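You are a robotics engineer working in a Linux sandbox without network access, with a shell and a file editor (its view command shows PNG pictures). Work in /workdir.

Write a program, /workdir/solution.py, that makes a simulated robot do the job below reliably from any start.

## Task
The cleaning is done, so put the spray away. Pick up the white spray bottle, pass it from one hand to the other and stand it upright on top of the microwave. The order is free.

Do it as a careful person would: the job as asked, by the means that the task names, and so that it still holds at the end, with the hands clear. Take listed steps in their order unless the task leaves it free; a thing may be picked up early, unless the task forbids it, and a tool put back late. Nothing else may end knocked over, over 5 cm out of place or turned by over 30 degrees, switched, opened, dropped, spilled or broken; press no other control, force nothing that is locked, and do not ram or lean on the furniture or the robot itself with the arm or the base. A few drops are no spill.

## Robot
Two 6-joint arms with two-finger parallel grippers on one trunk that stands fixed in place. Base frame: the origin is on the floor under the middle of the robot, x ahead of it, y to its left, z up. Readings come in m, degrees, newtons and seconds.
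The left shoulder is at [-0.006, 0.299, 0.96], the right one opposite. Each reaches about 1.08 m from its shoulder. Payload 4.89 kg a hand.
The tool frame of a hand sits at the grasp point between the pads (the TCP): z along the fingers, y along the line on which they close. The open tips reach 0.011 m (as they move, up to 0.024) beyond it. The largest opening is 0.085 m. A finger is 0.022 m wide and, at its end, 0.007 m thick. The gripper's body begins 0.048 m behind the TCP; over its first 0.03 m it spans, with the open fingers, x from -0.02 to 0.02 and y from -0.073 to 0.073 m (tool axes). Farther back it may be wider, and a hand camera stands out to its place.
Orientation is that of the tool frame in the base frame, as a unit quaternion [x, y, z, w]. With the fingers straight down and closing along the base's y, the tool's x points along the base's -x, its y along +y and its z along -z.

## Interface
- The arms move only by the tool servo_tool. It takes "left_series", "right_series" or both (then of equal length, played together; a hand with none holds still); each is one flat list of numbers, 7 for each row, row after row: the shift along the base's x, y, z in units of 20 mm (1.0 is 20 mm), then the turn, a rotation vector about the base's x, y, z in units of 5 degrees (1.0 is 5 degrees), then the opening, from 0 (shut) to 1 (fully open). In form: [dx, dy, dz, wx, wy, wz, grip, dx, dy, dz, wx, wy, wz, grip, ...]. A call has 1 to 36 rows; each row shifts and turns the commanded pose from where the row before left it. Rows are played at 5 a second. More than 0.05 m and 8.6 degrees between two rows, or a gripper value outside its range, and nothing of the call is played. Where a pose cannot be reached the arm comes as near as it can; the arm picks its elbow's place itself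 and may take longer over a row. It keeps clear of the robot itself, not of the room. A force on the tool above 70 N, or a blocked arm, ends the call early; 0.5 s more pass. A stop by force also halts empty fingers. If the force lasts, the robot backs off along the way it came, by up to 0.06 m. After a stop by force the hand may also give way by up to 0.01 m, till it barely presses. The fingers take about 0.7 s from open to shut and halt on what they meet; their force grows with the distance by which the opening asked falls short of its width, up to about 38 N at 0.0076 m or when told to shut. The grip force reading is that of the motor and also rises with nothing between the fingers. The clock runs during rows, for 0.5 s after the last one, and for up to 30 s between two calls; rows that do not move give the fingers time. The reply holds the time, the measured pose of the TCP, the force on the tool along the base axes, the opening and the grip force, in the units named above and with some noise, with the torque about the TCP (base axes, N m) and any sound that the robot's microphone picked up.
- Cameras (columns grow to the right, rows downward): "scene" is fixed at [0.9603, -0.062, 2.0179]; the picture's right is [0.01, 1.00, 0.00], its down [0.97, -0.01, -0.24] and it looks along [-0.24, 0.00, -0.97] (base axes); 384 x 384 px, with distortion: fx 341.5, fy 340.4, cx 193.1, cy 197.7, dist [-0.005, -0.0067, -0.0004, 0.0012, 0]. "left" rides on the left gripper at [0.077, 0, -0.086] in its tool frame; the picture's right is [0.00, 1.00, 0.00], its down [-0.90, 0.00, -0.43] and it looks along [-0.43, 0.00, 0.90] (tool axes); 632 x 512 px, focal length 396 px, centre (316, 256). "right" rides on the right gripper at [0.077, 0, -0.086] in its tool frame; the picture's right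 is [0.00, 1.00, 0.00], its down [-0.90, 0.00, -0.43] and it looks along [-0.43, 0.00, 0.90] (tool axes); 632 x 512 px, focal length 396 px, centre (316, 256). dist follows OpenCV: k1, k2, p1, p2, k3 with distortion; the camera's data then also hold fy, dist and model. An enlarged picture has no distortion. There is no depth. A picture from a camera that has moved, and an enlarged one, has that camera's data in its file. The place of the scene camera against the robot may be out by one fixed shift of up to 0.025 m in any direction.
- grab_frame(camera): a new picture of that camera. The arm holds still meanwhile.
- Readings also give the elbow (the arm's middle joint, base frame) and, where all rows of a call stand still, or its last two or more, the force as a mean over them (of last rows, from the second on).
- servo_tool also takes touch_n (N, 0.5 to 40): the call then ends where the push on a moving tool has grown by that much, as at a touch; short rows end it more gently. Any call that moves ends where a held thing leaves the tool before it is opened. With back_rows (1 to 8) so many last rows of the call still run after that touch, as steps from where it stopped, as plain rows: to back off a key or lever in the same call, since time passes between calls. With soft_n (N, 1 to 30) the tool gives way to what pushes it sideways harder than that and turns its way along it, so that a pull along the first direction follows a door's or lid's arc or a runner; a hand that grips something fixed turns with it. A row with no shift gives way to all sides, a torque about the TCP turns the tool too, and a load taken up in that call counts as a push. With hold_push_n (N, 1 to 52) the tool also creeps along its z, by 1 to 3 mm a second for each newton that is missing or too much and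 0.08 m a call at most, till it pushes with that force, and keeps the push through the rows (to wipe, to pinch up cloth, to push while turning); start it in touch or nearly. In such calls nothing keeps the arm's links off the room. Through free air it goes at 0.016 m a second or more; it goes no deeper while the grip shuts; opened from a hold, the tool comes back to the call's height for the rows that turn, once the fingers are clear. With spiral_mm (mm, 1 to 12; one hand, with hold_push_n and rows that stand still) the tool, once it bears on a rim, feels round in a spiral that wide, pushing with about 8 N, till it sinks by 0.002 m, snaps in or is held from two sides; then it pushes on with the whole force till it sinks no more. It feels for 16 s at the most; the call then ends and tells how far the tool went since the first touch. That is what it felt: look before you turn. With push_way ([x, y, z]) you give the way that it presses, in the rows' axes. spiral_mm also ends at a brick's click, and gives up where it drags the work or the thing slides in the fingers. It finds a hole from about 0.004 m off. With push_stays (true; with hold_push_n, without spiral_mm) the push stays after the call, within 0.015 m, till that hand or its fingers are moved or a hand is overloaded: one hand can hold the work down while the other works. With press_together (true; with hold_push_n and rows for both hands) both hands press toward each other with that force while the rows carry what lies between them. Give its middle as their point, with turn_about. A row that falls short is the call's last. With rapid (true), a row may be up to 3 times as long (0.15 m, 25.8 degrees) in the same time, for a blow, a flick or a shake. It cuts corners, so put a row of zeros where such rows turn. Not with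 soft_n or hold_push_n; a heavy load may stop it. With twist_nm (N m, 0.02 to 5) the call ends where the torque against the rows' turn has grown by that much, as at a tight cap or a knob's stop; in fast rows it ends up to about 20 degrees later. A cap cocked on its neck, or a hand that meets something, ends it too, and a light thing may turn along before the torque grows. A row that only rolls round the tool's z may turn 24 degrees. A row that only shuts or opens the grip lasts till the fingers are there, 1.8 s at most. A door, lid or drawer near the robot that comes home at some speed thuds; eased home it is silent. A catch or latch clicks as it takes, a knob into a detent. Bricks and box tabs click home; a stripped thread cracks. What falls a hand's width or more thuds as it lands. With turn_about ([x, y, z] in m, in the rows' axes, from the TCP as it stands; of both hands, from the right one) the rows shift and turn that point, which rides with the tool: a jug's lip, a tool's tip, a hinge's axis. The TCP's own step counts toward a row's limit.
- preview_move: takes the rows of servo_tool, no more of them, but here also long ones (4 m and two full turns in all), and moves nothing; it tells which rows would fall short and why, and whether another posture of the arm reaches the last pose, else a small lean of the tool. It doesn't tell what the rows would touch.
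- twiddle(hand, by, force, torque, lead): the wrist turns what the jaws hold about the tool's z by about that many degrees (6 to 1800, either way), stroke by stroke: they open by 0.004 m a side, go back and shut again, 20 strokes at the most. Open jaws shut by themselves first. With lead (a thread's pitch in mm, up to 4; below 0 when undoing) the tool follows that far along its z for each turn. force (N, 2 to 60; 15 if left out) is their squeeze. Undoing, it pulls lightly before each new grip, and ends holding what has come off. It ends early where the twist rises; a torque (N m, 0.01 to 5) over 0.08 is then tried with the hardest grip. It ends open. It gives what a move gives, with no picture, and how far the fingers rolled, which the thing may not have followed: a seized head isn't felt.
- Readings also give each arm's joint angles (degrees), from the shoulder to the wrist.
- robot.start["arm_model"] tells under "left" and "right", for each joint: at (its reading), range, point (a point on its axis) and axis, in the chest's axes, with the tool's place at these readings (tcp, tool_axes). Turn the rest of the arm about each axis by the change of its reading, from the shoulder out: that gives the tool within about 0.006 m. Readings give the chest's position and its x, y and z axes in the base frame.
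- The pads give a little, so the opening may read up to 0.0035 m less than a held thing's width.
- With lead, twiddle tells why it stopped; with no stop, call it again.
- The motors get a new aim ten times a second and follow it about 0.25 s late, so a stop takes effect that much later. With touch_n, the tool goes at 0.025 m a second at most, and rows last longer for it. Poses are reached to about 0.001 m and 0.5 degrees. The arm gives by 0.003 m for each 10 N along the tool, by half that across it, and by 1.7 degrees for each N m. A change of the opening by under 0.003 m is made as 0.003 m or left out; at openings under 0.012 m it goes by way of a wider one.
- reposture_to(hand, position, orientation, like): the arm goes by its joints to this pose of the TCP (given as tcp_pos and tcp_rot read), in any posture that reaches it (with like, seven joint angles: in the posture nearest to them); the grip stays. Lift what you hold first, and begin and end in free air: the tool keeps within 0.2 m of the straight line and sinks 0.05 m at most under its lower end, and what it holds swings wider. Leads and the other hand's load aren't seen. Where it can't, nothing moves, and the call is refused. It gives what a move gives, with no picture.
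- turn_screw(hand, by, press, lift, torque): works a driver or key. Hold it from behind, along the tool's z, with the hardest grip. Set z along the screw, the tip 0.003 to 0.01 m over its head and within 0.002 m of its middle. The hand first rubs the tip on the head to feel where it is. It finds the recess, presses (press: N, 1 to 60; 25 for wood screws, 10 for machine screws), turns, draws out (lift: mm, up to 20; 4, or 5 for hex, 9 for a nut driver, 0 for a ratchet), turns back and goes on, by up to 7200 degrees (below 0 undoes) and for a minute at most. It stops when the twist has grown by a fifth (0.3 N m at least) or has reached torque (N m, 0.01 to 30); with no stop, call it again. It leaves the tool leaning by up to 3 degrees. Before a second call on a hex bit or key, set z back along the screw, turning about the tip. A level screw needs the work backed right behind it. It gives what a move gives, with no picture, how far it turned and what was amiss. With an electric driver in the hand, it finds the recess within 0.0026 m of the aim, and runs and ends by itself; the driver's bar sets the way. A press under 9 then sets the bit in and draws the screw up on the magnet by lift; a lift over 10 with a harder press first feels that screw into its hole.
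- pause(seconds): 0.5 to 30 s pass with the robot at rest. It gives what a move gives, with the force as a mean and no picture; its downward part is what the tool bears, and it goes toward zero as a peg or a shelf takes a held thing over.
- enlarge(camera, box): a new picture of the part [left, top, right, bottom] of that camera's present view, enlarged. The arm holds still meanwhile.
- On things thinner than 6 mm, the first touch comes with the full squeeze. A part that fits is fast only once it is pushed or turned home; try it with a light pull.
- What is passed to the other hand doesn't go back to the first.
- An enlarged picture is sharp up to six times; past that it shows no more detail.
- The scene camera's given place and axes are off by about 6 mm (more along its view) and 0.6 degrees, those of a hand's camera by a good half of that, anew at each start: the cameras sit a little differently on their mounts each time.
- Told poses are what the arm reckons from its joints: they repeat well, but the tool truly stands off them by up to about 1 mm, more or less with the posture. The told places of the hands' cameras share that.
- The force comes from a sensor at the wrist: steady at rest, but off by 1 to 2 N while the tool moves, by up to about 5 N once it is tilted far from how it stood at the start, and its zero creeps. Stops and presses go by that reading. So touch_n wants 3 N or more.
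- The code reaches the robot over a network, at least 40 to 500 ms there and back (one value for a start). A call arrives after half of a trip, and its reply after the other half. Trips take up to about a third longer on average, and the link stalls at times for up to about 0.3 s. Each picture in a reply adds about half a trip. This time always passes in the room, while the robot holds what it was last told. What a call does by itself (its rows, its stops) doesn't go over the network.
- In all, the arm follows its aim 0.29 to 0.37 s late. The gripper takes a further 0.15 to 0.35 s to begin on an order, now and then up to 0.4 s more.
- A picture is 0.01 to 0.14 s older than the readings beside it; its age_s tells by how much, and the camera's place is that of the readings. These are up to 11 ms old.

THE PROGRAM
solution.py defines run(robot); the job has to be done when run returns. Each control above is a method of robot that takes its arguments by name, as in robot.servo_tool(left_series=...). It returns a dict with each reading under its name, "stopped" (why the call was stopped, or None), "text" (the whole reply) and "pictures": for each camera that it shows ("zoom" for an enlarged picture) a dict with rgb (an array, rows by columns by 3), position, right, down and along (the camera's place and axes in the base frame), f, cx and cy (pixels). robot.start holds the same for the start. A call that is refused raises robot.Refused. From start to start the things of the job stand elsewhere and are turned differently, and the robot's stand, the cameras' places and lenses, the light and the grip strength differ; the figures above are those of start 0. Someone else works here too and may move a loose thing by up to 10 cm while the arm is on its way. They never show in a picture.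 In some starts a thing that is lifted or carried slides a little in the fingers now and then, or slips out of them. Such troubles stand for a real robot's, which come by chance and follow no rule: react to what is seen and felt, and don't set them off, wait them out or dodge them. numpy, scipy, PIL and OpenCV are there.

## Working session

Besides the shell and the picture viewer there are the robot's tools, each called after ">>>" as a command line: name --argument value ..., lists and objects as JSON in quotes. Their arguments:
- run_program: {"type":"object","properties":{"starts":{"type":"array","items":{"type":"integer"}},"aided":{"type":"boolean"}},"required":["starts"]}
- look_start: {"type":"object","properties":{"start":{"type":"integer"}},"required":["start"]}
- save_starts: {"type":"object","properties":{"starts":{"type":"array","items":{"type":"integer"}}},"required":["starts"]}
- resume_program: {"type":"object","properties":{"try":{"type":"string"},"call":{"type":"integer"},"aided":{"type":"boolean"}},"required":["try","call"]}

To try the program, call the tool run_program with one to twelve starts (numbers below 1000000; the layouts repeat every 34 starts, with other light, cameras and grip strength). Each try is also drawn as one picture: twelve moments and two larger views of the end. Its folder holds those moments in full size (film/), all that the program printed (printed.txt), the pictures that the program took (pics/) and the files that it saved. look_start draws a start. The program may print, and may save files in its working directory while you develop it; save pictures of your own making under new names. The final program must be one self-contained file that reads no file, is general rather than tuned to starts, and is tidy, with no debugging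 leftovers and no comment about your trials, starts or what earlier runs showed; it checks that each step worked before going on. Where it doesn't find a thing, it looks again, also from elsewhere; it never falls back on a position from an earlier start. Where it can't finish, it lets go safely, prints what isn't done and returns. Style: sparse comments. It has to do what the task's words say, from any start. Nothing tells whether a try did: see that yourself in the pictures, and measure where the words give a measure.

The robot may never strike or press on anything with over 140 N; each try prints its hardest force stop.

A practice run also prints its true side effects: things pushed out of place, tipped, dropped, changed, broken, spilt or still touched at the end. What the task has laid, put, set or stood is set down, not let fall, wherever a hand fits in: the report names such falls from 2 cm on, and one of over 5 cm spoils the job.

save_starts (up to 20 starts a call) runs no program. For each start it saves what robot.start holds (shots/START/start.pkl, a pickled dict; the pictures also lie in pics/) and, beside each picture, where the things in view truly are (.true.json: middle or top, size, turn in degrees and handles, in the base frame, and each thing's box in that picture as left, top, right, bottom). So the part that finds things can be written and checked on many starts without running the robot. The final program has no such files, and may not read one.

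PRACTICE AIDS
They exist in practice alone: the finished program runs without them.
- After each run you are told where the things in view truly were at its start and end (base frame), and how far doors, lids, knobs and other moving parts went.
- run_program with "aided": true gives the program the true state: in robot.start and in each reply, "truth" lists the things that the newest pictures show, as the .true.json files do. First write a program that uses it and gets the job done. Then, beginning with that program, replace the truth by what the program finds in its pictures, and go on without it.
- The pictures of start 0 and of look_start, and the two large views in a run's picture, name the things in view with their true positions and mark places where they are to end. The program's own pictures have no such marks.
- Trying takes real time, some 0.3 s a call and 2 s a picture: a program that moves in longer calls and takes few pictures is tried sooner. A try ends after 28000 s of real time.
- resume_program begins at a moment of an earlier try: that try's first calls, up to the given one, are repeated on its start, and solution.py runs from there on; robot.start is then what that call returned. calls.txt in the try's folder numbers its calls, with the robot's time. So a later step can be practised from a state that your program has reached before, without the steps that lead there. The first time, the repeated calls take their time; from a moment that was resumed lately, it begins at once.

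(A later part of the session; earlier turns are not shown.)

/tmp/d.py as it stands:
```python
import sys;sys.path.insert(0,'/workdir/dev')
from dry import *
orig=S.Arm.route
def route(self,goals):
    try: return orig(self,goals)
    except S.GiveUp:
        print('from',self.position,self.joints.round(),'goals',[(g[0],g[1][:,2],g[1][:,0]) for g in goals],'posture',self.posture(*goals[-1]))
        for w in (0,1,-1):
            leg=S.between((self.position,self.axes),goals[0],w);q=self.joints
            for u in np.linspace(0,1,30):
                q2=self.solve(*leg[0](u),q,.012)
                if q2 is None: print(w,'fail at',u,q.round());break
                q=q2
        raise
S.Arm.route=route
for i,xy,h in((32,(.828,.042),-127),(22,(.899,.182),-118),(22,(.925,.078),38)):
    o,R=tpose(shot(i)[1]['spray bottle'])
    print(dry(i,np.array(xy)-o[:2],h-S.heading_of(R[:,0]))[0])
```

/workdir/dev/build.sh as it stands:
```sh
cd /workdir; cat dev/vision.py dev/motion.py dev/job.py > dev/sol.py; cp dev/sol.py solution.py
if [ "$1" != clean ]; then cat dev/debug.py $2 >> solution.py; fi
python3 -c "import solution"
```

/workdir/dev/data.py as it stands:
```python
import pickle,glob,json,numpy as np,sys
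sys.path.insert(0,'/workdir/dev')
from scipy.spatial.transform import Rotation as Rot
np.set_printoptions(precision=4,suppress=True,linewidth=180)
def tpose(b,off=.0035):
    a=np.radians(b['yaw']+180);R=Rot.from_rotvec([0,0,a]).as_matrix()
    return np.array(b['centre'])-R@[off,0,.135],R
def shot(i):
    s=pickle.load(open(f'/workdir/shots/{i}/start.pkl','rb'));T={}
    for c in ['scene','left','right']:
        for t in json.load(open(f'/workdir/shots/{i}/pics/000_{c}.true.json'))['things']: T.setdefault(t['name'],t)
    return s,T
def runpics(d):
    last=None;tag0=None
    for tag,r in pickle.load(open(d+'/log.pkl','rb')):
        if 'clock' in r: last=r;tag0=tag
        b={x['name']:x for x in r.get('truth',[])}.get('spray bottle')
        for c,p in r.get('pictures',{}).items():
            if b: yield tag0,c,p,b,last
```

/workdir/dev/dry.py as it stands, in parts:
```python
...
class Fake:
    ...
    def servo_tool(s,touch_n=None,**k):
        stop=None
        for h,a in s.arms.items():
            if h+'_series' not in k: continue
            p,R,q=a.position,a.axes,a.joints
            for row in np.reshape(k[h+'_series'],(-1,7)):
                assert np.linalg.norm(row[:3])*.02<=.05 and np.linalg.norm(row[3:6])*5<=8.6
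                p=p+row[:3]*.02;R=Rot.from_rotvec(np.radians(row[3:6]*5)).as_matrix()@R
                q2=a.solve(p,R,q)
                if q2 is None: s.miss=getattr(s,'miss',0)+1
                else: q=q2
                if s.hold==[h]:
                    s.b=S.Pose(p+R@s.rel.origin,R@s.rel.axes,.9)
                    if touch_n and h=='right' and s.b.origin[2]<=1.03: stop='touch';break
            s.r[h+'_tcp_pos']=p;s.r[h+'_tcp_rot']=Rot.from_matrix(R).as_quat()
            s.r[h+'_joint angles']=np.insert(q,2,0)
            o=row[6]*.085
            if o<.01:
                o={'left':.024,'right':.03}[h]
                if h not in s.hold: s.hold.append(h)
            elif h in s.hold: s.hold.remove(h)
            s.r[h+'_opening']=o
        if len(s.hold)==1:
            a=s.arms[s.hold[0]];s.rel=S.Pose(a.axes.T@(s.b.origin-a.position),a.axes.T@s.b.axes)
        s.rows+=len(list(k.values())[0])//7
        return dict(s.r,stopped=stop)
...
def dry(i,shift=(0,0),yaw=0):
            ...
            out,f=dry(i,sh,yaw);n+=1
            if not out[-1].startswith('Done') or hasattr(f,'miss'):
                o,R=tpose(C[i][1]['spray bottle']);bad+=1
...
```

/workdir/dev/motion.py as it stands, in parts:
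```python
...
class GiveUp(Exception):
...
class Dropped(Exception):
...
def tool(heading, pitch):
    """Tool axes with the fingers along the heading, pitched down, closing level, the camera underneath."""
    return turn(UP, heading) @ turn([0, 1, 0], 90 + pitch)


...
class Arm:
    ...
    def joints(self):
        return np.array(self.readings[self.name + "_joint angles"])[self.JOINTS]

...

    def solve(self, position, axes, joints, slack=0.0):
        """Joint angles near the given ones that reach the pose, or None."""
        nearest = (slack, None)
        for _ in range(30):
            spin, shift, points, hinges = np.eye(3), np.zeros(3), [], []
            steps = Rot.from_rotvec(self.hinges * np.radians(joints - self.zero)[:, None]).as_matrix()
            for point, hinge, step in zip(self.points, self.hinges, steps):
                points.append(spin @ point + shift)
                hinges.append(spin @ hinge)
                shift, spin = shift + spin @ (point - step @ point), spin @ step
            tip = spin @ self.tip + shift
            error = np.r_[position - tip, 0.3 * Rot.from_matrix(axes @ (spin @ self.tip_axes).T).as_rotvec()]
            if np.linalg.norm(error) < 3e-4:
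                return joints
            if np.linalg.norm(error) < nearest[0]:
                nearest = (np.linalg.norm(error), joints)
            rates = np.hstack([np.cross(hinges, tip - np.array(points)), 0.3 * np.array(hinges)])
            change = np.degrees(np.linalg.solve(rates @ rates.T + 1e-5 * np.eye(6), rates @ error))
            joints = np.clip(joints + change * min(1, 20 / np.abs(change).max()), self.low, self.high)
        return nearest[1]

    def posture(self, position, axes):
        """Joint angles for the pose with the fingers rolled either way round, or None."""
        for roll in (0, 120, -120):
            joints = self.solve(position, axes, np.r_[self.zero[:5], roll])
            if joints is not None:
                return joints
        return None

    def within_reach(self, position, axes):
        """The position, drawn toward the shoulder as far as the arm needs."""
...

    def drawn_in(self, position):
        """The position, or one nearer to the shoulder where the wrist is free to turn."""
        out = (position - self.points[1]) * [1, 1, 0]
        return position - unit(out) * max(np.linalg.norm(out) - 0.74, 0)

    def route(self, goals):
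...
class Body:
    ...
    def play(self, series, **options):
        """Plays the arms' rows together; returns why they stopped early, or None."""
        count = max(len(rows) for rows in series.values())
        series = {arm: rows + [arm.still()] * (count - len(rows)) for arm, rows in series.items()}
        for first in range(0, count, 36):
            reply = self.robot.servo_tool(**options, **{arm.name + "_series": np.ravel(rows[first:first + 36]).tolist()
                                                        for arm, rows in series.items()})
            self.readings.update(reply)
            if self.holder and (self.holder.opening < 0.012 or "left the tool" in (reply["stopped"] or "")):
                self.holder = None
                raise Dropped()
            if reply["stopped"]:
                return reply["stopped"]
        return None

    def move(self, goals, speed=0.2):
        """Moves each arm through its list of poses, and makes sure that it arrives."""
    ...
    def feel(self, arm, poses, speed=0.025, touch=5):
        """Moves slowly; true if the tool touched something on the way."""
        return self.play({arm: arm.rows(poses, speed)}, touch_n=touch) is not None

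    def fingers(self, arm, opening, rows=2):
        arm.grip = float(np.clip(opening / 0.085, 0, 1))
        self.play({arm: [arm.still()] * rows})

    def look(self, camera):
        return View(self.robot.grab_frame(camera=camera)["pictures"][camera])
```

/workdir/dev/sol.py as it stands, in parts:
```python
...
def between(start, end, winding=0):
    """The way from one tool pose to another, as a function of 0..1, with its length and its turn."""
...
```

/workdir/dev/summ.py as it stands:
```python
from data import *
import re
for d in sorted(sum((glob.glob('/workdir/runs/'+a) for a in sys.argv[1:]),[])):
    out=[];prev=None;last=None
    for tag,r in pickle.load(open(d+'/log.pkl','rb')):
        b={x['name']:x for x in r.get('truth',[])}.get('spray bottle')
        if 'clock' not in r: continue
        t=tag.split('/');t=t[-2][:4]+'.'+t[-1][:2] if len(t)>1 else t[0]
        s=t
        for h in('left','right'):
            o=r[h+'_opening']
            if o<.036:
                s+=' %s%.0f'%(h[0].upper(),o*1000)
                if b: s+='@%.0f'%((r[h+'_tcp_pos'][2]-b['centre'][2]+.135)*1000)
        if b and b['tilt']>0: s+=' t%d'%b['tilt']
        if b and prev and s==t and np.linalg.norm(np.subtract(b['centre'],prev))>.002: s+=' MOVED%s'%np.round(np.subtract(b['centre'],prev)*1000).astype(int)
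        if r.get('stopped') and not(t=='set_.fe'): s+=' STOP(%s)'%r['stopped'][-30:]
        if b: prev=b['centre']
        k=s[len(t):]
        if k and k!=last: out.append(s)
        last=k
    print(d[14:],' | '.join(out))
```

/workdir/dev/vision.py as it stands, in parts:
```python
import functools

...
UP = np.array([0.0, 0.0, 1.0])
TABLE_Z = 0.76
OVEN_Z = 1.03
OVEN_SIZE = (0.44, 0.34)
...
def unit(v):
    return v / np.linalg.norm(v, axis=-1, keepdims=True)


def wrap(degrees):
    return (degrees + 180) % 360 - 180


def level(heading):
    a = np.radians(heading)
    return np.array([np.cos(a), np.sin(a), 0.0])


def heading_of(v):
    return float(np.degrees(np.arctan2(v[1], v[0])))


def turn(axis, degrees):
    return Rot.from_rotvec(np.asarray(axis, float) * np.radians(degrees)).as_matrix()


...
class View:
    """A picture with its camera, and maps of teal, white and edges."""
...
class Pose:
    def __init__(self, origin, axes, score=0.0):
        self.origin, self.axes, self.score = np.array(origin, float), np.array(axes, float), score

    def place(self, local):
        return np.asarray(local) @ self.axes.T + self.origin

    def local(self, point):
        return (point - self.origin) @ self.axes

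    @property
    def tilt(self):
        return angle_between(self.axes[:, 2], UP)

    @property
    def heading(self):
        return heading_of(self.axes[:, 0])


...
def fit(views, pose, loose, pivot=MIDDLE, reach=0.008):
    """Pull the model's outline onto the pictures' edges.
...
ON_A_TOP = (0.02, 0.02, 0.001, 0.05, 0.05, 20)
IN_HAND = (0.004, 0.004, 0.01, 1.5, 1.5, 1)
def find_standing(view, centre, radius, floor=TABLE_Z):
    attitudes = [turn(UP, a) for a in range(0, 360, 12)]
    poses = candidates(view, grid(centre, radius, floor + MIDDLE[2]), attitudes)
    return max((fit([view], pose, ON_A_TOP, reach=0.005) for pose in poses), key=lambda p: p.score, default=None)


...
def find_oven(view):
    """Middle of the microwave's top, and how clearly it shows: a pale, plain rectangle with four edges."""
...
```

```bash
cd /workdir; cp dev/job.py dev/job_v1.py; python3 - <<'E'
p='dev/motion.py'; s=open(p).read()
s=s.replace('''    def drawn_in(self, position):
        """The position, or one nearer to the shoulder where the wrist is free to turn."""
        out = (position - self.points[1]) * [1, 1, 0]
        return position - unit(out) * max(np.linalg.norm(out) - 0.74, 0)
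''','''    def way_to(self, position, axes):
        """Poses that lead there; a larger turn is made near enough to the shoulder for the wrist to be free."""
        def drawn_in(point):
            out = (point - self.points[1]) * [1, 1, 0]
            return point - unit(out) * max(np.linalg.norm(out) - 0.68, 0)

        goal = (self.within_reach(position, axes), axes)
        if Rot.from_matrix(axes @ self.axes.T).magnitude() < 0.4:
            return [goal]
        return [(drawn_in(self.position), self.axes), (drawn_in(position), axes), goal]
''')
s=s.replace('''    def solve(self''','''    @property
    def lift(self):
        return self.readings[self.name + "_contact_force"][2]

    def solve(self''')
open(p,'w').write(s)
E
cat > dev/job.py <<'E'


# ---------------------------------------------------------------- the job

HEAD_GRIP = np.array([0.0, 0.0, 0.253])
NECK_GRIP = np.array([-0.002, 0.0, 0.193])
CAMERA = np.array([0.077, 0.0, -0.086])
PASS_FOOT, PASS_HEADING = np.array([0.52, 0.10, 1.05]), 45
SET_HEADING = 20
RIGHT_WAIT = (np.array([0.50, -0.27, 1.30]), tool(25, 15))
LEFT_WAIT = (np.array([0.40, 0.28, 1.30]), tool(0, 80))
LEFT_WATCH = np.array([0.58, 0.25, 1.36])
SURVEY = [(np.array([0.42, 0.10, 1.30]), tool(10, 75)), (np.array([0.60, 0.33, 1.28]), tool(-40, 80)),
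          (np.array([0.62, 0.12, 1.25]), tool(20, 75)), (np.array([0.42, 0.10, 1.25]), tool(-40, 100))]
WORK_AREA = (np.array([0.7, 0.15]), 0.45)
SURE, LIKELY = 0.58, 0.42


def best(poses):
    return max((p for p in poses if p is not None), key=lambda p: p.score, default=None)


def good(pose, least):
    return pose is not None and pose.score >= least


class Job(Body):
    def __init__(self, robot):
        super().__init__(robot)
        self.bottle = None
        self.in_hand = None
        self.to_do = "pick up the bottle, pass it to the other hand and stand it on the microwave"

    def do(self):
        scene = View(self.robot.start["pictures"]["scene"])
        oven = find_oven(scene)
        if not good(oven, SURE):
            oven = self.locate_oven()
        self.bottle = find_standing(scene, *WORK_AREA)
        for _ in range(12):
            try:
                if not good(self.bottle, LIKELY):
                    self.bottle = self.locate_bottle()
                if self.pick():
                    self.hand_over()
                    break
            except Dropped:
                print("The bottle slipped out; looking for it again.")
                self.rise(self.left)
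        else:
            raise GiveUp("the hand gets no sound hold of the bottle")
        self.to_do = "stand the bottle on the microwave"
        try:
            self.set_down(oven)
        except Dropped:
            print("The bottle slipped out of the second hand.")
            self.draw_back(self.right)
        self.confirm(oven)

    # -------- looking

    def locate_oven(self):
        self.move({self.left: [LEFT_WAIT], self.right: [(np.array([0.42, -0.30, 1.38]), tool(10, 65))]})
        oven = best(find_oven(self.look(camera)) for camera in ("scene", "right"))
        if not good(oven, LIKELY):
            raise GiveUp("the microwave isn't to be seen")
        return oven

    def locate_bottle(self):
        self.left.grip = self.right.grip = 1.0
        self.move({self.left: self.left.way_to(*LEFT_WAIT), self.right: [RIGHT_WAIT]})
        bottle = find_standing(self.look("scene"), *WORK_AREA)
        for pose in SURVEY:
            if good(bottle, SURE):
                break
            self.move({self.left: [pose]})
            bottle = best([bottle, find_standing(self.look("left"), *WORK_AREA)])
        if not good(bottle, LIKELY):
            raise GiveUp("the bottle isn't to be seen standing on the table")
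        return bottle

    def sight(self, camera, guess):
        """The standing bottle at or near the guess, from a new picture."""
        view, floor = self.look(camera), guess.origin[2]
        bottle = fit([view], guess, ON_A_TOP)
        if not good(bottle, 0.75):
            bottle = best([bottle, find_standing(view, guess.origin, 0.15, floor)])
        return Pose(np.r_[bottle.origin[:2], floor], turn(UP, bottle.heading), bottle.score)

    def sight_hanging(self, camera, guess):
        """The bottle that hangs by its head, where it may have slid down from the guess."""
        view = self.look(camera)
        return best(fit([view], Pose(guess.origin - sunk * UP, guess.axes), IN_HAND, HEAD_GRIP, 0.005)
                    for sunk in (0, 0.011, 0.022, 0.033))

    # -------- holding

    def take(self, arm, grip_point, axes):
        """Notes that the arm holds the bottle, which has these axes, at that point of it."""
        self.holder = arm
        self.in_hand = arm.to_tool(Pose(arm.position - axes @ grip_point, axes))

    def carrying(self, foot, heading):
        """The tool's pose that holds the bottle upright there."""
        axes = turn(UP, heading) @ self.in_hand.axes.T
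        return foot - axes @ self.in_hand.origin, axes

    def rise(self, arm, by=0.05):
        arm.grip = max(arm.grip, 0.68)
        self.move({arm: [(arm.within_reach(arm.position + by * UP, arm.axes), arm.axes)]}, speed=0.1)

    def draw_back(self, arm):
        self.fingers(arm, 0.085)
        self.move({arm: [(arm.within_reach(arm.position - 0.2 * arm.axes[:, 2], arm.axes), arm.axes)]}, speed=0.12)

    def lower(self, foot, heading):
        """Lowers the bottle by touch, till the top under it takes its weight."""
        arm = self.holder
        position, axes = self.carrying(foot, heading)
        hanging = arm.lift
        for _ in range(3):
            way = [(arm.within_reach(position + height * UP, axes), axes) for height in (0.05, -0.025)
                   if position[2] + height < arm.position[2]]
            if not way or not self.feel(arm, way, speed=0.025 if len(way) > 1 else 0.015, touch=6):
                break
            if arm.lift - hanging > 2.5:
                return
        raise GiveUp("the bottle finds no top to stand on")

    def release(self):
        arm, self.holder = self.holder, None
        self.fingers(arm, arm.opening + 0.009)
        if arm is self.left:
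            self.fingers(arm, 0.058)
            self.rise(arm, 0.07)
        else:
            # The collar would hang on a finger that stayed right under it.
            self.move({arm: [(arm.position - 0.006 * UP, arm.axes)]}, speed=0.015)
            self.draw_back(arm)

    def put_back(self):
        """Stands the held bottle where it was taken from."""
        arm, foot = self.holder, self.bottle.origin
        heading = self.bottle.heading if arm is self.left else PASS_HEADING
        position, axes = self.carrying(foot, heading)
        self.move({arm: arm.way_to(np.r_[position[:2], arm.position[2]], axes)}, speed=0.15)
        self.lower(foot, heading)
        self.release()

    # -------- the steps

    def head_grasp(self):
        """Tool axes for taking the head from above: as upright as reach allows, with little turning after."""
        arm, point, heading, options = self.left, self.bottle.place(HEAD_GRIP), self.bottle.heading, []
        for lean in (0, 15, -15, 30, -30):
            for flip in (0, 180):
                axes = turn(level(heading + 90), lean) @ tool(heading + flip, 90)
                here = arm.posture(point, axes)
                there = arm.posture(PASS_FOOT + HEAD_GRIP + 0.06 * UP, turn(UP, PASS_HEADING - heading) @ axes)
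                if here is None or there is None or (point + axes @ CAMERA)[2] < OVEN_Z + 0.04:
                    continue
                short = [np.linalg.norm(arm.within_reach(p, axes) - p) for p in (point + 0.035 * UP, point + 0.11 * UP)]
                if short[0] < 0.008:
                    strain = abs(here[5] - there[5]) + 0.3 * abs(here[5] - arm.joints[5]) + 5 * max(abs(here[5]) - 150, 0)
                    options.append((strain + 8 * abs(lean) + 10000 * short[1], axes))
            if options and min(cost for cost, _ in options) < 250:
                break
        if not options:
            raise GiveUp("the bottle stands out of reach")
        return min(options, key=lambda option: option[0])[1]

    def pick(self):
        """The left hand takes the bottle by its head and lifts it; false if that has to be tried anew."""
        arm, axes = self.left, self.head_grasp()

        def above(height):
            return arm.within_reach(self.bottle.place(HEAD_GRIP) + height * UP, axes), axes

        for height, grip, allowed in ((0.15, 1.0, 0.045), (0.065, 0.68, 0.012)):
            arm.grip = grip
            self.move({arm: arm.way_to(*above(height)), self.right: [RIGHT_WAIT]})
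            guess, self.bottle = self.bottle, self.sight("left", self.bottle)
            if not good(self.bottle, SURE):
                self.bottle = None
                self.rise(arm)
                return False
            turned = wrap(self.bottle.heading - guess.heading)
            axes = turn(UP, turned) @ axes
            moved = np.linalg.norm(self.bottle.origin - guess.origin) > allowed or abs(turned) > 15
            if moved or arm.posture(self.bottle.place(HEAD_GRIP), axes) is None:
                return False
        self.move({arm: [above(0.05)]}, speed=0.08)
        touched = self.feel(arm, [above(0.035), above(0)])
        seen = fit([self.look("left")], self.bottle, ON_A_TOP, reach=0.004)
        if touched or not good(seen, 0.35) or np.linalg.norm((seen.origin - self.bottle.origin)[:2]) > 0.008:
            self.rise(arm, 0.07)
            return False
        self.fingers(arm, 0)
        if not 0.02 < arm.opening < 0.035:
            self.fingers(arm, 0.058)
            self.rise(arm, 0.07)
            return False
        self.take(arm, HEAD_GRIP, self.bottle.axes)
        as_gripped = arm.to_tool(seen)
        self.move({arm: [above(0.04), above(0.09), above(0.14)]}, speed=0.09)
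        unmoved = arm.from_tool(as_gripped)
        seen = self.sight_hanging("left", unmoved)
        if good(seen, 0.35) and (unmoved.place(HEAD_GRIP) - seen.place(HEAD_GRIP))[2] > 0.013:
            print("The bottle slid in the fingers; taking a new grip.")
            self.put_back()
            return False
        return True

    def hand_over(self):
        """The right hand takes the neck from behind, level, just under the collar."""
        left, right = self.left, self.right
        ahead, axes = level(PASS_HEADING), tool(PASS_HEADING, 0)
        self.move({left: left.way_to(*self.carrying(PASS_FOOT, PASS_HEADING))}, speed=0.18)
        for standoff, pitch in ((0.15, 15), (0.12, 5), (0.18, 22)):
            bottle = left.from_tool(self.in_hand)
            right.grip = 1.0
            self.move({right: [(bottle.place(NECK_GRIP) - standoff * ahead, tool(PASS_HEADING, pitch))]})
            bottle = self.sight_hanging("right", bottle)
            if not good(bottle, LIKELY):
                continue
            neck = bottle.place(NECK_GRIP)
            neck -= left.axes[:, 1] * ((neck - left.position) @ left.axes[:, 1])
            self.move({right: [(neck - 0.06 * ahead, axes), (neck, axes)]}, speed=0.12)
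            self.fingers(right, 0)
            if 0.026 < right.opening < 0.038:
                break
            self.fingers(right, 0.085)
            self.move({right: [(neck - 0.1 * ahead, axes)]}, speed=0.12)
        else:
            self.move({right: [RIGHT_WAIT]})
            raise GiveUp("the second hand gets no hold of the bottle")
        self.take(right, NECK_GRIP, turn(UP, PASS_HEADING))
        self.fingers(left, 0.07)
        self.rise(left, 0.06)

    def set_down(self, oven):
        left, right = self.left, self.right
        position, axes = self.carrying(oven.origin + 0.04 * UP, SET_HEADING)
        left.grip = 1.0
        self.move({right: [(np.r_[right.position[:2], position[2]], right.axes), (position, axes)],
                   left: [(left.position + [-0.03, 0.08, 0], left.axes),
                          (LEFT_WATCH, tool(heading_of(oven.origin - LEFT_WATCH), 41))]}, speed=0.15)
        self.lower(oven.origin, SET_HEADING)
        self.release()

    def confirm(self, oven):
        for camera in ("left", "scene", "right"):
            seen = self.sight(camera, Pose(oven.origin, turn(UP, SET_HEADING)))
            on_top = (abs(oven.local(seen.origin)[:2]) < np.array(OVEN_SIZE) / 2 - 0.04).all()
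            if good(seen, 0.5) and on_top and np.linalg.norm(seen.place(NECK_GRIP) - self.right.position) > 0.1:
                return
        raise GiveUp("the bottle isn't seen standing free on the microwave")

    def let_go(self):
        """Stands a bottle that is still held on the table, or else on whatever is under it."""
        if self.holder:
            with contextlib.suppress(GiveUp, Dropped, self.robot.Refused):
                self.put_back()
        if self.holder:
            with contextlib.suppress(GiveUp, Dropped, self.robot.Refused):
                held = self.holder.from_tool(self.in_hand)
                self.lower(np.r_[held.origin[:2], TABLE_Z], held.heading)
                self.release()


def run(robot):
    job = Job(robot)
    try:
        job.do()
        print("Done: the bottle was passed between the hands and stands on the microwave.")
    except (GiveUp, Dropped, robot.Refused) as reason:
        job.let_go()
        print(f"Not done: {job.to_do} ({reason}).")
E
python3 - <<'E'
p='/workdir/dev/motion.py'; s=open(p).read()
s=s.replace('''    def solve(self''','''    def to_tool(self, pose):
        return Pose((pose.origin - self.position) @ self.axes, self.axes.T @ pose.axes)

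    def from_tool(self, pose):
        return Pose(self.position + self.axes @ pose.origin, self.axes @ pose.axes)

    def solve(self''')
s=s.replace('raise Dropped()','raise Dropped("the bottle slipped out")')
open(p,'w').write(s)
p='/workdir/dev/vision.py'; s=open(p).read()
s=s.replace("import functools","import contextlib\nimport functools")
open(p,'w').write(s)
p='/workdir/dev/dry.py'; s=open(p).read()
s=s.replace("if touch_n and h=='right' and s.b.origin[2]<=1.03: stop='touch';break","s.r[h+'_contact_force']=[0,0,-8]\n                    if touch_n and s.b.origin[2]<=(1.03 if h=='right' else .76): stop='touch';s.r[h+'_contact_force']=[0,0,0];break")
s=s.replace("if not out[-1].startswith('Done')","if len(out)>1 or not out[-1].startswith('Done')")
open(p,'w').write(s)
E
sh dev/build.sh; cd dev; time python3 dry.py 12
```

```text
26 7 [0.896 0.14 ] r0.911 -115  stand it on the microwave (the bottle stands out of reach). 
32 5 [0.828 0.042] r0.868 -127 n the microwave (the left arm can't reach [0.52 0.1  1.3 ]). 
2 of 408
real	1m4.262s
user	1m2.031s
sys	0m0.153s
```

```bash
cd /workdir; sed -i 's/for i,xy,h in .*/for i,xy,h in ((32,(.828,.042),-127),):/' /tmp/d.py; python3 - <<'E'
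s=open('/tmp/d.py').read()
s=s.replace("leg=S.between((self.position,self.axes),goals[0],w);q=self.joints","leg=S.between(goals[0],goals[1],w);q=self.solve(*goals[0],self.joints)")
open('/tmp/d.py','w').write(s)
E
python3 /tmp/d.py
```

```text
from [0.8108 0.0505 1.153 ] [  25.   55.   12.   74.  119. -104.] goals [(array([0.6376, 0.1035, 1.153 ]), array([ 0.3009,  0.3993, -0.866 ]), array([0.5212, 0.6916, 0.5   ])), (array([0.52 , 0.1  , 1.303]), array([-0.3536, -0.3536, -0.866 ]), array([-0.6124, -0.6124,  0.5   ])), (array([0.52 , 0.1  , 1.303]), array([-0.3536, -0.3536, -0.866 ]), array([-0.6124, -0.6124,  0.5   ]))] posture [10.2    18.6147 43.8442 44.2272 65.757  51.2471]
0 fail at 0.48275862068965514 [ 24.  45.  12.  29. 103. -23.]
1 fail at 0.1724137931034483 [ 23.  45.  20.  38. 105. -27.]
-1 fail at 0.3448275862068966 [  21.    3.   90.  123.   98. -166.]
["Not done: pick up the bottle, pass it to the other hand and stand it on the microwave (the left arm can't reach [0.52 0.1  1.3 ])."]
['Done: the bottle was passed between the hands and stands on the microwave.']
['Done: the bottle was passed between the hands and stands on the microwave.']
```

```bash
cd /workdir; python3 - <<'E'
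p='dev/motion.py'; s=open(p).read()
s=s.replace("np.linalg.norm(out) - 0.68, 0)","np.linalg.norm(out) - 0.6, 0)")
s=s.replace("return [(drawn_in(self.position), self.axes), (drawn_in(position), axes), goal]","""climb = max(position[2] - self.position[2], 0) / 2 * UP
        return [(drawn_in(self.position) + climb, self.axes), (drawn_in(position), axes), goal]""")
open(p,'w').write(s)
E
sh dev/build.sh; cd dev; python3 dry.py 20 & python3 - <<'E'
from data import *
S={}
for i in range(34):
    s,T=shot(i)
    for n,t in T.items():
        if 'size' in t and 'centre' in t: S.setdefault(n,[]).append(list(t['centre'])+list(t['size']))
for n,v in S.items(): print(n,len(v),np.min(v,0),np.max(v,0))
E
wait
```

```text
spray bottle 34 [ 0.43  -0.036  0.895  0.111  0.058  0.27 ] [0.874 0.353 0.895 0.111 0.058 0.27 ]
22 3 [0.92  0.123] r0.937 -100  stand it on the microwave (the bottle stands out of reach). 
22 15 [0.937 0.06 ] r0.967 57  stand it on the microwave (the bottle stands out of reach). 
22 16 [0.953 0.143] r0.965 169  stand it on the microwave (the bottle stands out of reach). 
3 of 680
```

>>> run_program --starts '[47,44,12,22,50,51]' --aided true

```text
start 47: the program ran to its end; ended at 62 s after 24 calls; force stops 0; side effects: none; picture: runs/011_start47/film.png
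truly, at the start (base frame, m): spray bottle middle [0.711, 0.353, 0.895], turned 25.0 degrees; microwave top top [0.85, -0.186, 1.03], turned -135.0 degrees; microwave power dial middle [0.581, -0.162, 0.954], turned to 180.0 degrees (shut 0.0, open 180.0)
truly, at the end (base frame, m): spray bottle middle [0.886, -0.172, 1.165], turned -157.0 degrees; microwave top top [0.85, -0.186, 1.03], turned -135.0 degrees; spray bottle trigger middle [0.919, -0.158, 1.255], turned to -0.0 degrees (shut 0.0, open 20.0); microwave power dial middle [0.581, -0.162, 0.954], turned to 180.0 degrees (shut 0.0, open 180.0); microwave timer dial middle [0.581, -0.162, 0.857], turned to 0.0 degrees (shut 0.0, open 300.0); microwave door middle [0.763, -0.019, 0.901], turned to 0.0 degrees (shut 0.0, open 100.0)
truly, parts that move: microwave power dial turns from 0 (shut) to 180 (open) degrees: 180 at the start, 180 to 180 on the way, 180 at the end; lunch box lid turns from 0 (shut) to 105 (open) degrees: -0 at the start, -0 to -0 on the way, -0 at the end; microwave door turns from 0 (shut) to 100 (open) degrees: 0 at the start, 0 to 0 on the way, 0 at the end; microwave timer dial turns from 0 (shut) to 300 (open) degrees: 0 at the start, 0 to 0 on the way, 0 at the end; spray bottle trigger turns from 0 (shut) to 20 (open) degrees: -0 at the start, -0 to -0 on the way, -0 at the end
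Done: the bottle was passed between the hands and stands on the microwave.

start 44: the program ran to its end; ended at 85 s after 40 calls; force stops 0; side effects: none; picture: runs/011_start44/film.png
truly, at the start (base frame, m): spray bottle middle [0.715, 0.282, 0.895], turned -67.0 degrees; microwave top top [0.85, -0.186, 1.03], turned -135.0 degrees; microwave power dial middle [0.581, -0.162, 0.954], turned to 180.0 degrees (shut 0.0, open 180.0)
truly, at the end (base frame, m): spray bottle middle [0.846, -0.176, 1.165], turned -158.0 degrees; microwave top top [0.85, -0.186, 1.03], turned -135.0 degrees; spray bottle trigger middle [0.88, -0.162, 1.255], turned to -0.0 degrees (shut 0.0, open 20.0); microwave power dial middle [0.581, -0.162, 0.954], turned to 180.0 degrees (shut 0.0, open 180.0); microwave timer dial middle [0.581, -0.162, 0.857], turned to 0.0 degrees (shut 0.0, open 300.0); microwave door middle [0.763, -0.019, 0.901], turned to 0.0 degrees (shut 0.0, open 100.0)
truly, parts that move: microwave power dial turns from 0 (shut) to 180 (open) degrees: 180 at the start, 180 to 180 on the way, 180 at the end; lunch box lid turns from 0 (shut) to 105 (open) degrees: -0 at the start, -0 to -0 on the way, -0 at the end; microwave door turns from 0 (shut) to 100 (open) degrees: 0 at the start, 0 to 0 on the way, 0 at the end; microwave timer dial turns from 0 (shut) to 300 (open) degrees: 0 at the start, 0 to 0 on the way, 0 at the end; spray bottle trigger turns from 0 (shut) to 20 (open) degrees: -0 at the start, -0 to -0 on the way, -0 at the end
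The bottle slid in the fingers; taking a new grip.
Done: the bottle was passed between the hands and stands on the microwave.

start 12: the program ran to its end; ended at 55 s after 24 calls; force stops 0; side effects: none; picture: runs/011_start12/film.png
truly, at the start (base frame, m): spray bottle middle [0.69, 0.093, 0.895], turned 136.0 degrees; microwave top top [0.85, -0.185, 1.03], turned -135.0 degrees; spray bottle trigger middle [0.716, 0.067, 0.985], turned to -0.0 degrees (shut 0.0, open 20.0)
truly, at the end (base frame, m): spray bottle middle [0.858, -0.187, 1.165], turned -160.0 degrees; microwave top top [0.85, -0.185, 1.03], turned -135.0 degrees; spray bottle trigger middle [0.892, -0.174, 1.255], turned to -0.0 degrees (shut 0.0, open 20.0); microwave power dial middle [0.581, -0.162, 0.954], turned to 180.0 degrees (shut 0.0, open 180.0); microwave timer dial middle [0.581, -0.162, 0.857], turned to 0.0 degrees (shut 0.0, open 300.0); microwave door middle [0.763, -0.019, 0.901], turned to 0.0 degrees (shut 0.0, open 100.0)
truly, parts that move: spray bottle trigger turns from 0 (shut) to 20 (open) degrees: -0 at the start, -0 to -0 on the way, -0 at the end; microwave door turns from 0 (shut) to 100 (open) degrees: 0 at the start, 0 to 0 on the way, 0 at the end; microwave power dial turns from 0 (shut) to 180 (open) degrees: 180 at the start, 180 to 180 on the way, 180 at the end; lunch box lid turns from 0 (shut) to 105 (open) degrees: -0 at the start, -0 to -0 on the way, -0 at the end; microwave timer dial turns from 0 (shut) to 300 (open) degrees: 0 at the start, 0 to 0 on the way, 0 at the end; microwave turntable turns from 0 (shut) to 90 (open) degrees: 0 at the start, 0 to 0 on the way, 0 at the end
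Done: the bottle was passed between the hands and stands on the microwave.

start 22: the program ran to its end; ended at 61 s after 24 calls; force stops 0; side effects: none; picture: runs/011_start22/film.png
truly, at the start (base frame, m): spray bottle middle [0.874, 0.128, 0.895], turned -115.0 degrees; microwave top top [0.921, -0.186, 1.03], turned -135.0 degrees
truly, at the end (base frame, m): spray bottle middle [0.938, -0.185, 1.165], turned -168.0 degrees; microwave top top [0.921, -0.186, 1.03], turned -135.0 degrees; spray bottle trigger middle [0.974, -0.178, 1.255], turned to -0.0 degrees (shut 0.0, open 20.0); microwave power dial middle [0.652, -0.162, 0.954], turned to 180.0 degrees (shut 0.0, open 180.0); microwave timer dial middle [0.652, -0.162, 0.857], turned to 0.0 degrees (shut 0.0, open 300.0); microwave door middle [0.834, -0.019, 0.901], turned to 0.0 degrees (shut 0.0, open 100.0)
truly, parts that move: spray bottle trigger turns from 0 (shut) to 20 (open) degrees: -0 at the start, -0 to -0 on the way, -0 at the end; microwave door turns from 0 (shut) to 100 (open) degrees: 0 at the start, 0 to 0 on the way, 0 at the end; microwave power dial turns from 0 (shut) to 180 (open) degrees: 180 at the start, 180 to 180 on the way, 180 at the end; lunch box lid turns from 0 (shut) to 105 (open) degrees: -0 at the start, -0 to -0 on the way, -0 at the end; microwave turntable turns from 0 (shut) to 90 (open) degrees: 0 at the start, 0 to 0 on the way, 0 at the end; microwave timer dial turns from 0 (shut) to 300 (open) degrees: 0 at the start, 0 to 0 on the way, 0 at the end
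Done: the bottle was passed between the hands and stands on the microwave.

start 50: the program ran to its end; ended at 60 s after 24 calls; force stops 0; side effects: none; picture: runs/011_start50/film.png
truly, at the start (base frame, m): spray bottle middle [0.587, 0.236, 0.895], turned 15.0 degrees; microwave top top [0.815, -0.221, 1.03], turned -135.0 degrees; spray bottle trigger middle [0.551, 0.227, 0.985], turned to -0.0 degrees (shut 0.0, open 20.0)
truly, at the end (base frame, m): spray bottle middle [0.842, -0.206, 1.165], turned -160.0 degrees; microwave top top [0.815, -0.221, 1.03], turned -135.0 degrees; spray bottle trigger middle [0.877, -0.193, 1.255], turned to -0.0 degrees (shut 0.0, open 20.0); microwave power dial middle [0.546, -0.197, 0.954], turned to 180.0 degrees (shut 0.0, open 180.0); microwave timer dial middle [0.546, -0.197, 0.857], turned to 0.0 degrees (shut 0.0, open 300.0); microwave door middle [0.728, -0.054, 0.901], turned to 0.0 degrees (shut 0.0, open 100.0)
truly, parts that move: spray bottle trigger turns from 0 (shut) to 20 (open) degrees: -0 at the start, -0 to -0 on the way, -0 at the end; microwave power dial turns from 0 (shut) to 180 (open) degrees: 180 at the start, 180 to 180 on the way, 180 at the end; lunch box lid turns from 0 (shut) to 105 (open) degrees: -0 at the start, -0 to -0 on the way, -0 at the end; microwave door turns from 0 (shut) to 100 (open) degrees: 0 at the start, 0 to 0 on the way, 0 at the end; microwave turntable turns from 0 (shut) to 90 (open) degrees: 0 at the start, 0 to 0 on the way, 0 at the end; microwave timer dial turns from 0 (shut) to 300 (open) degrees: 0 at the start, 0 to 0 on the way, 0 at the end
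Done: the bottle was passed between the hands and stands on the microwave.

start 51: the program ran to its end; ended at 54 s after 24 calls; force stops 0; side effects: none; picture: runs/011_start51/film.png
truly, at the start (base frame, m): spray bottle middle [0.536, 0.137, 0.895], turned 165.0 degrees; microwave top top [0.85, -0.185, 1.03], turned -135.0 degrees; spray bottle trigger middle [0.572, 0.128, 0.985], turned to -0.0 degrees (shut 0.0, open 20.0); microwave power dial middle [0.581, -0.162, 0.954], turned to 180.0 degrees (shut 0.0, open 180.0)
truly, at the end (base frame, m): spray bottle middle [0.834, -0.191, 1.165], turned -160.0 degrees; microwave top top [0.85, -0.185, 1.03], turned -135.0 degrees; spray bottle trigger middle [0.868, -0.179, 1.255], turned to -0.0 degrees (shut 0.0, open 20.0); microwave power dial middle [0.581, -0.162, 0.954], turned to 180.0 degrees (shut 0.0, open 180.0); microwave timer dial middle [0.581, -0.162, 0.857], turned to 0.0 degrees (shut 0.0, open 300.0); microwave door middle [0.763, -0.019, 0.901], turned to 0.0 degrees (shut 0.0, open 100.0)
truly, parts that move: spray bottle trigger turns from 0 (shut) to 20 (open) degrees: -0 at the start, -0 to -0 on the way, -0 at the end; microwave power dial turns from 0 (shut) to 180 (open) degrees: 180 at the start, 180 to 180 on the way, 180 at the end; microwave door turns from 0 (shut) to 100 (open) degrees: 0 at the start, 0 to 0 on the way, 0 at the end; lunch box lid turns from 0 (shut) to 105 (open) degrees: -0 at the start, -0 to -0 on the way, -0 at the end; microwave timer dial turns from 0 (shut) to 300 (open) degrees: 0 at the start, 0 to 0 on the way, 0 at the end; microwave turntable turns from 0 (shut) to 90 (open) degrees: 0 at the start, 0 to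 0 on the way, 0 at the end
Done: the bottle was passed between the hands and stands on the microwave.
```

```bash
cd /workdir; python3 dev/summ.py '011*' | sed 's/STOP([^)]*)/STOP/g; s/ | / /g'; for d in runs/011*; do echo $d; grep -A7 -E '^pick/(look|sight_hanging)' $d/trace.txt | grep -E 'fit|look' | cut -c1-60; done | head -70
```

```text
011_start12 pick.fi L24@253 pick.mo L24@254 hand.mo L24@257 t1 hand.fi L24@257 R30@191 t1 hand.fi R30@190 t1 set_.mo R29@196 t1 lowe.fe R29@197 t1 STOP rele.fi MOVED[-2 -1  0]
011_start22 pick.fi L24@253 hand.fi L24@253 R30@192 hand.fi R30@192 set_.mo R29@198 lowe.fe R29@198 STOP rele.fi t1 rele.mo MOVED[0 3 0]
011_start44 pick.fi L24@253 pick.mo L24@287 t1 put_.mo L24@286 t1 lowe.fe L24@287 t1 STOP rele.fi L33@287 pick.fi L24@253 hand.mo L24@260 hand.fi L24@260 R30@193 hand.fi R30@193 set_.mo R29@196 lowe.fe R29@196 STOP rele.fi MOVED[ 1 -2  0]
011_start47 pick.fi L24@253 pick.mo L24@253 t1 hand.mo L24@263 t1 hand.fi L24@263 R30@192 t1 hand.fi R30@191 t1 set_.mo R30@197 t1 lowe.fe R29@197 STOP rele.fi MOVED[ 1 -2  0]
011_start50 pick.fi L24@252 pick.mo L24@252 t1 hand.mo L24@253 t1 hand.fi L24@253 R31@188 t1 hand.fi R31@188 t1 lowe.fe R31@188 t1 STOP rele.fi MOVED[-3  0  0]
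011_start51 pick.fi L24@254 pick.mo L24@254 t1 hand.mo L24@254 hand.fi L24@254 R30@190 hand.fi R30@190 set_.mo R30@189 lowe.fe R30@189 t1 STOP
runs/011_start12
pick/look {'camera': 'left'}
    fit 0.59 [0.6862 0.0956 0.756 ] h-44.2 t0.0
pick/sight_hanging/look {'camera': 'left'}
    fit 0.50 [0.6857 0.0987 0.912 ] h-44.0 t2.7
    fit 0.57 [0.6853 0.0978 0.8947] h-44.1 t0.8
    fit 0.57 [0.6859 0.0972 0.8942] h-44.2 t0.6
    fit 0.57 [0.6861 0.0971 0.8941] h-44.1 t0.5
runs/011_start22
pick/look {'camera': 'left'}
    fit 0.88 [0.872  0.1227 0.7561] h65.1 t0.0
pick/sight_hanging/look {'camera': 'left'}
    fit 0.87 [0.8301 0.1357 0.8949] h64.4 t0.8
    fit 0.87 [0.831  0.135  0.8948] h64.5 t0.7
    fit 0.85 [0.8383 0.1483 0.8883] h65.1 t2.4
    fit 0.86 [0.8332 0.1534 0.8889] h64.8 t3.5
runs/011_start44
pick/look {'camera': 'left'}
    fit 0.58 [0.7149 0.2863 0.7543] h113.3 t0.0
pick/sight_hanging/look {'camera': 'left'}
    fit 0.32 [0.7142 0.285  0.9087] h113.2 t3.8
    fit 0.26 [0.712 0.286 0.881] h113.7 t2.4
    fit 0.90 [0.7106 0.2871 0.8606] h113.4 t1.3
    fit 0.90 [0.7105 0.287  0.8605] h113.5 t1.3
pick/look {'camera': 'left'}
    fit 0.59 [0.7097 0.2845 0.7542] h113.0 t0.0
pick/sight_hanging/look {'camera': 'left'}
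    fit 0.60 [0.7103 0.285  0.8936] h113.1 t0.5
    fit 0.60 [0.7103 0.2849 0.8935] h113.0 t0.5
    fit 0.60 [0.7104 0.2848 0.8935] h113.0 t0.5
    fit 0.60 [0.7102 0.2858 0.8928] h112.8 t0.4
runs/011_start47
pick/look {'camera': 'left'}
    fit 0.76 [0.7184 0.3562 0.7556] h-153.4 t0.1
pick/sight_hanging/look {'camera': 'left'}
    fit 0.87 [0.7192 0.355  0.8947] h-154.1 t0.3
    fit 0.85 [0.7198 0.3564 0.8943] h-154.1 t0.4
    fit 0.86 [0.719  0.3551 0.8947] h-154.2 t0.4
    fit 0.20 [0.7239 0.3566 0.8872] h-155.7 t3.3
runs/011_start50
pick/look {'camera': 'left'}
    fit 0.85 [0.5904 0.2374 0.7548] h-163.7 t0.0
pick/sight_hanging/look {'camera': 'left'}
    fit 0.86 [0.5906 0.2352 0.8944] h-165.0 t0.3
    fit 0.89 [0.5897 0.2336 0.8947] h-165.2 t0.6
    fit 0.86 [0.5897 0.2339 0.8943] h-165.1 t0.6
    fit 0.28 [0.5928 0.2354 0.8899] h-164.9 t2.8
runs/011_start51
pick/look {'camera': 'left'}
    fit 0.57 [0.5361 0.1375 0.7535] h-14.5 t0.0
pick/sight_hanging/look {'camera': 'left'}
    fit 0.57 [0.5313 0.1386 0.8922] h-14.7 t1.5
    fit 0.59 [0.5316 0.1386 0.8912] h-14.8 t1.3
    fit 0.57 [0.5312 0.1387 0.8921] h-14.8 t1.6
    fit 0.45 [0.5324 0.1384 0.8879] h-15.1 t0.6
```

```bash
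cd /workdir; python3 - <<'E'
p='dev/job.py'; s=open(p).read()
a=s.index("        self.move({arm: [above(0.04), above(0.09), above(0.14)]}, speed=0.09)")
b=s.index("        return True\n\n    def hand_over")
s=s[:a]+'''        for heights in ((0.035, 0.06), (0.1, 0.14)):
            self.move({arm: [above(height) for height in heights]}, speed=0.09)
            unmoved = arm.from_tool(as_gripped)
            seen = self.sight_hanging("left", unmoved)
            if good(seen, 0.35) and (unmoved.place(HEAD_GRIP) - seen.place(HEAD_GRIP))[2] > 0.013:
                print("The bottle slid in the fingers; taking a new grip.")
                self.put_back()
                return False
'''+s[b:]
open(p,'w').write(s)
E
sh dev/build.sh; cat > dev/scores.py <<'E'
"""Best fit score after each look, by stage, from the traces."""
import glob,sys,collections,numpy as np
S=collections.defaultdict(list)
for d in sorted(sum((glob.glob('/workdir/runs/'+a) for a in sys.argv[1:]),[])):
    tag='scene';cur=[];seen=collections.Counter()
    for l in list(open(d+'/trace.txt'))+['end']:
        if l.startswith('    fit'): cur.append(float(l.split()[1]))
        elif not l.startswith('    '):
            if cur: seen[tag]+=1;S[tag+(str(min(seen[tag],2)) if 'pick/sight/' in tag else '')].append((max(cur),d.split('_start')[1]))
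            cur=[];tag=l.split()[0]+(l.split()[-1][1:-2] if '{' in l else '')
for k,v in S.items(): v.sort();print('%-40s n=%d median %.2f lowest'%(k,len(v),v[len(v)//2][0]),v[:4])
E
python3 dev/scores.py '009*' '010*' '011*'
```

```text
scene                                    n=30 median 0.70 lowest [(0.55, '45'), (0.57, '29'), (0.63, '24'), (0.65, '42')]
pick/sight/lookleft1                     n=30 median 0.93 lowest [(0.88, '16'), (0.88, '25'), (0.89, '49'), (0.9, '17')]
pick/sight/lookleft2                     n=36 median 0.93 lowest [(0.86, '21'), (0.86, '23'), (0.88, '47'), (0.88, '47')]
pick/lookleft                            n=33 median 0.60 lowest [(0.54, '19'), (0.54, '27'), (0.56, '21'), (0.56, '42')]
hand_over/lookright                      n=24 median 0.67 lowest [(0.63, '47'), (0.64, '18'), (0.65, '20'), (0.65, '25')]
set_down/measure_held/lookleft           n=24 median 0.71 lowest [(0.66, '31'), (0.66, '41'), (0.66, '47'), (0.67, '46')]
set_down/sight/lookleft                  n=24 median 0.74 lowest [(0.66, '25'), (0.7, '41'), (0.7, '46'), (0.71, '47')]
pick/sight_hanging/lookleft              n=7 median 0.87 lowest [(0.57, '12'), (0.59, '51'), (0.6, '44'), (0.87, '22')]
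hand_over/sight_hanging/lookright        n=6 median 0.68 lowest [(0.66, '47'), (0.67, '44'), (0.68, '22'), (0.68, '51')]
confirm/sight/lookleft                   n=6 median 0.74 lowest [(0.7, '12'), (0.71, '22'), (0.72, '47'), (0.74, '51')]
```

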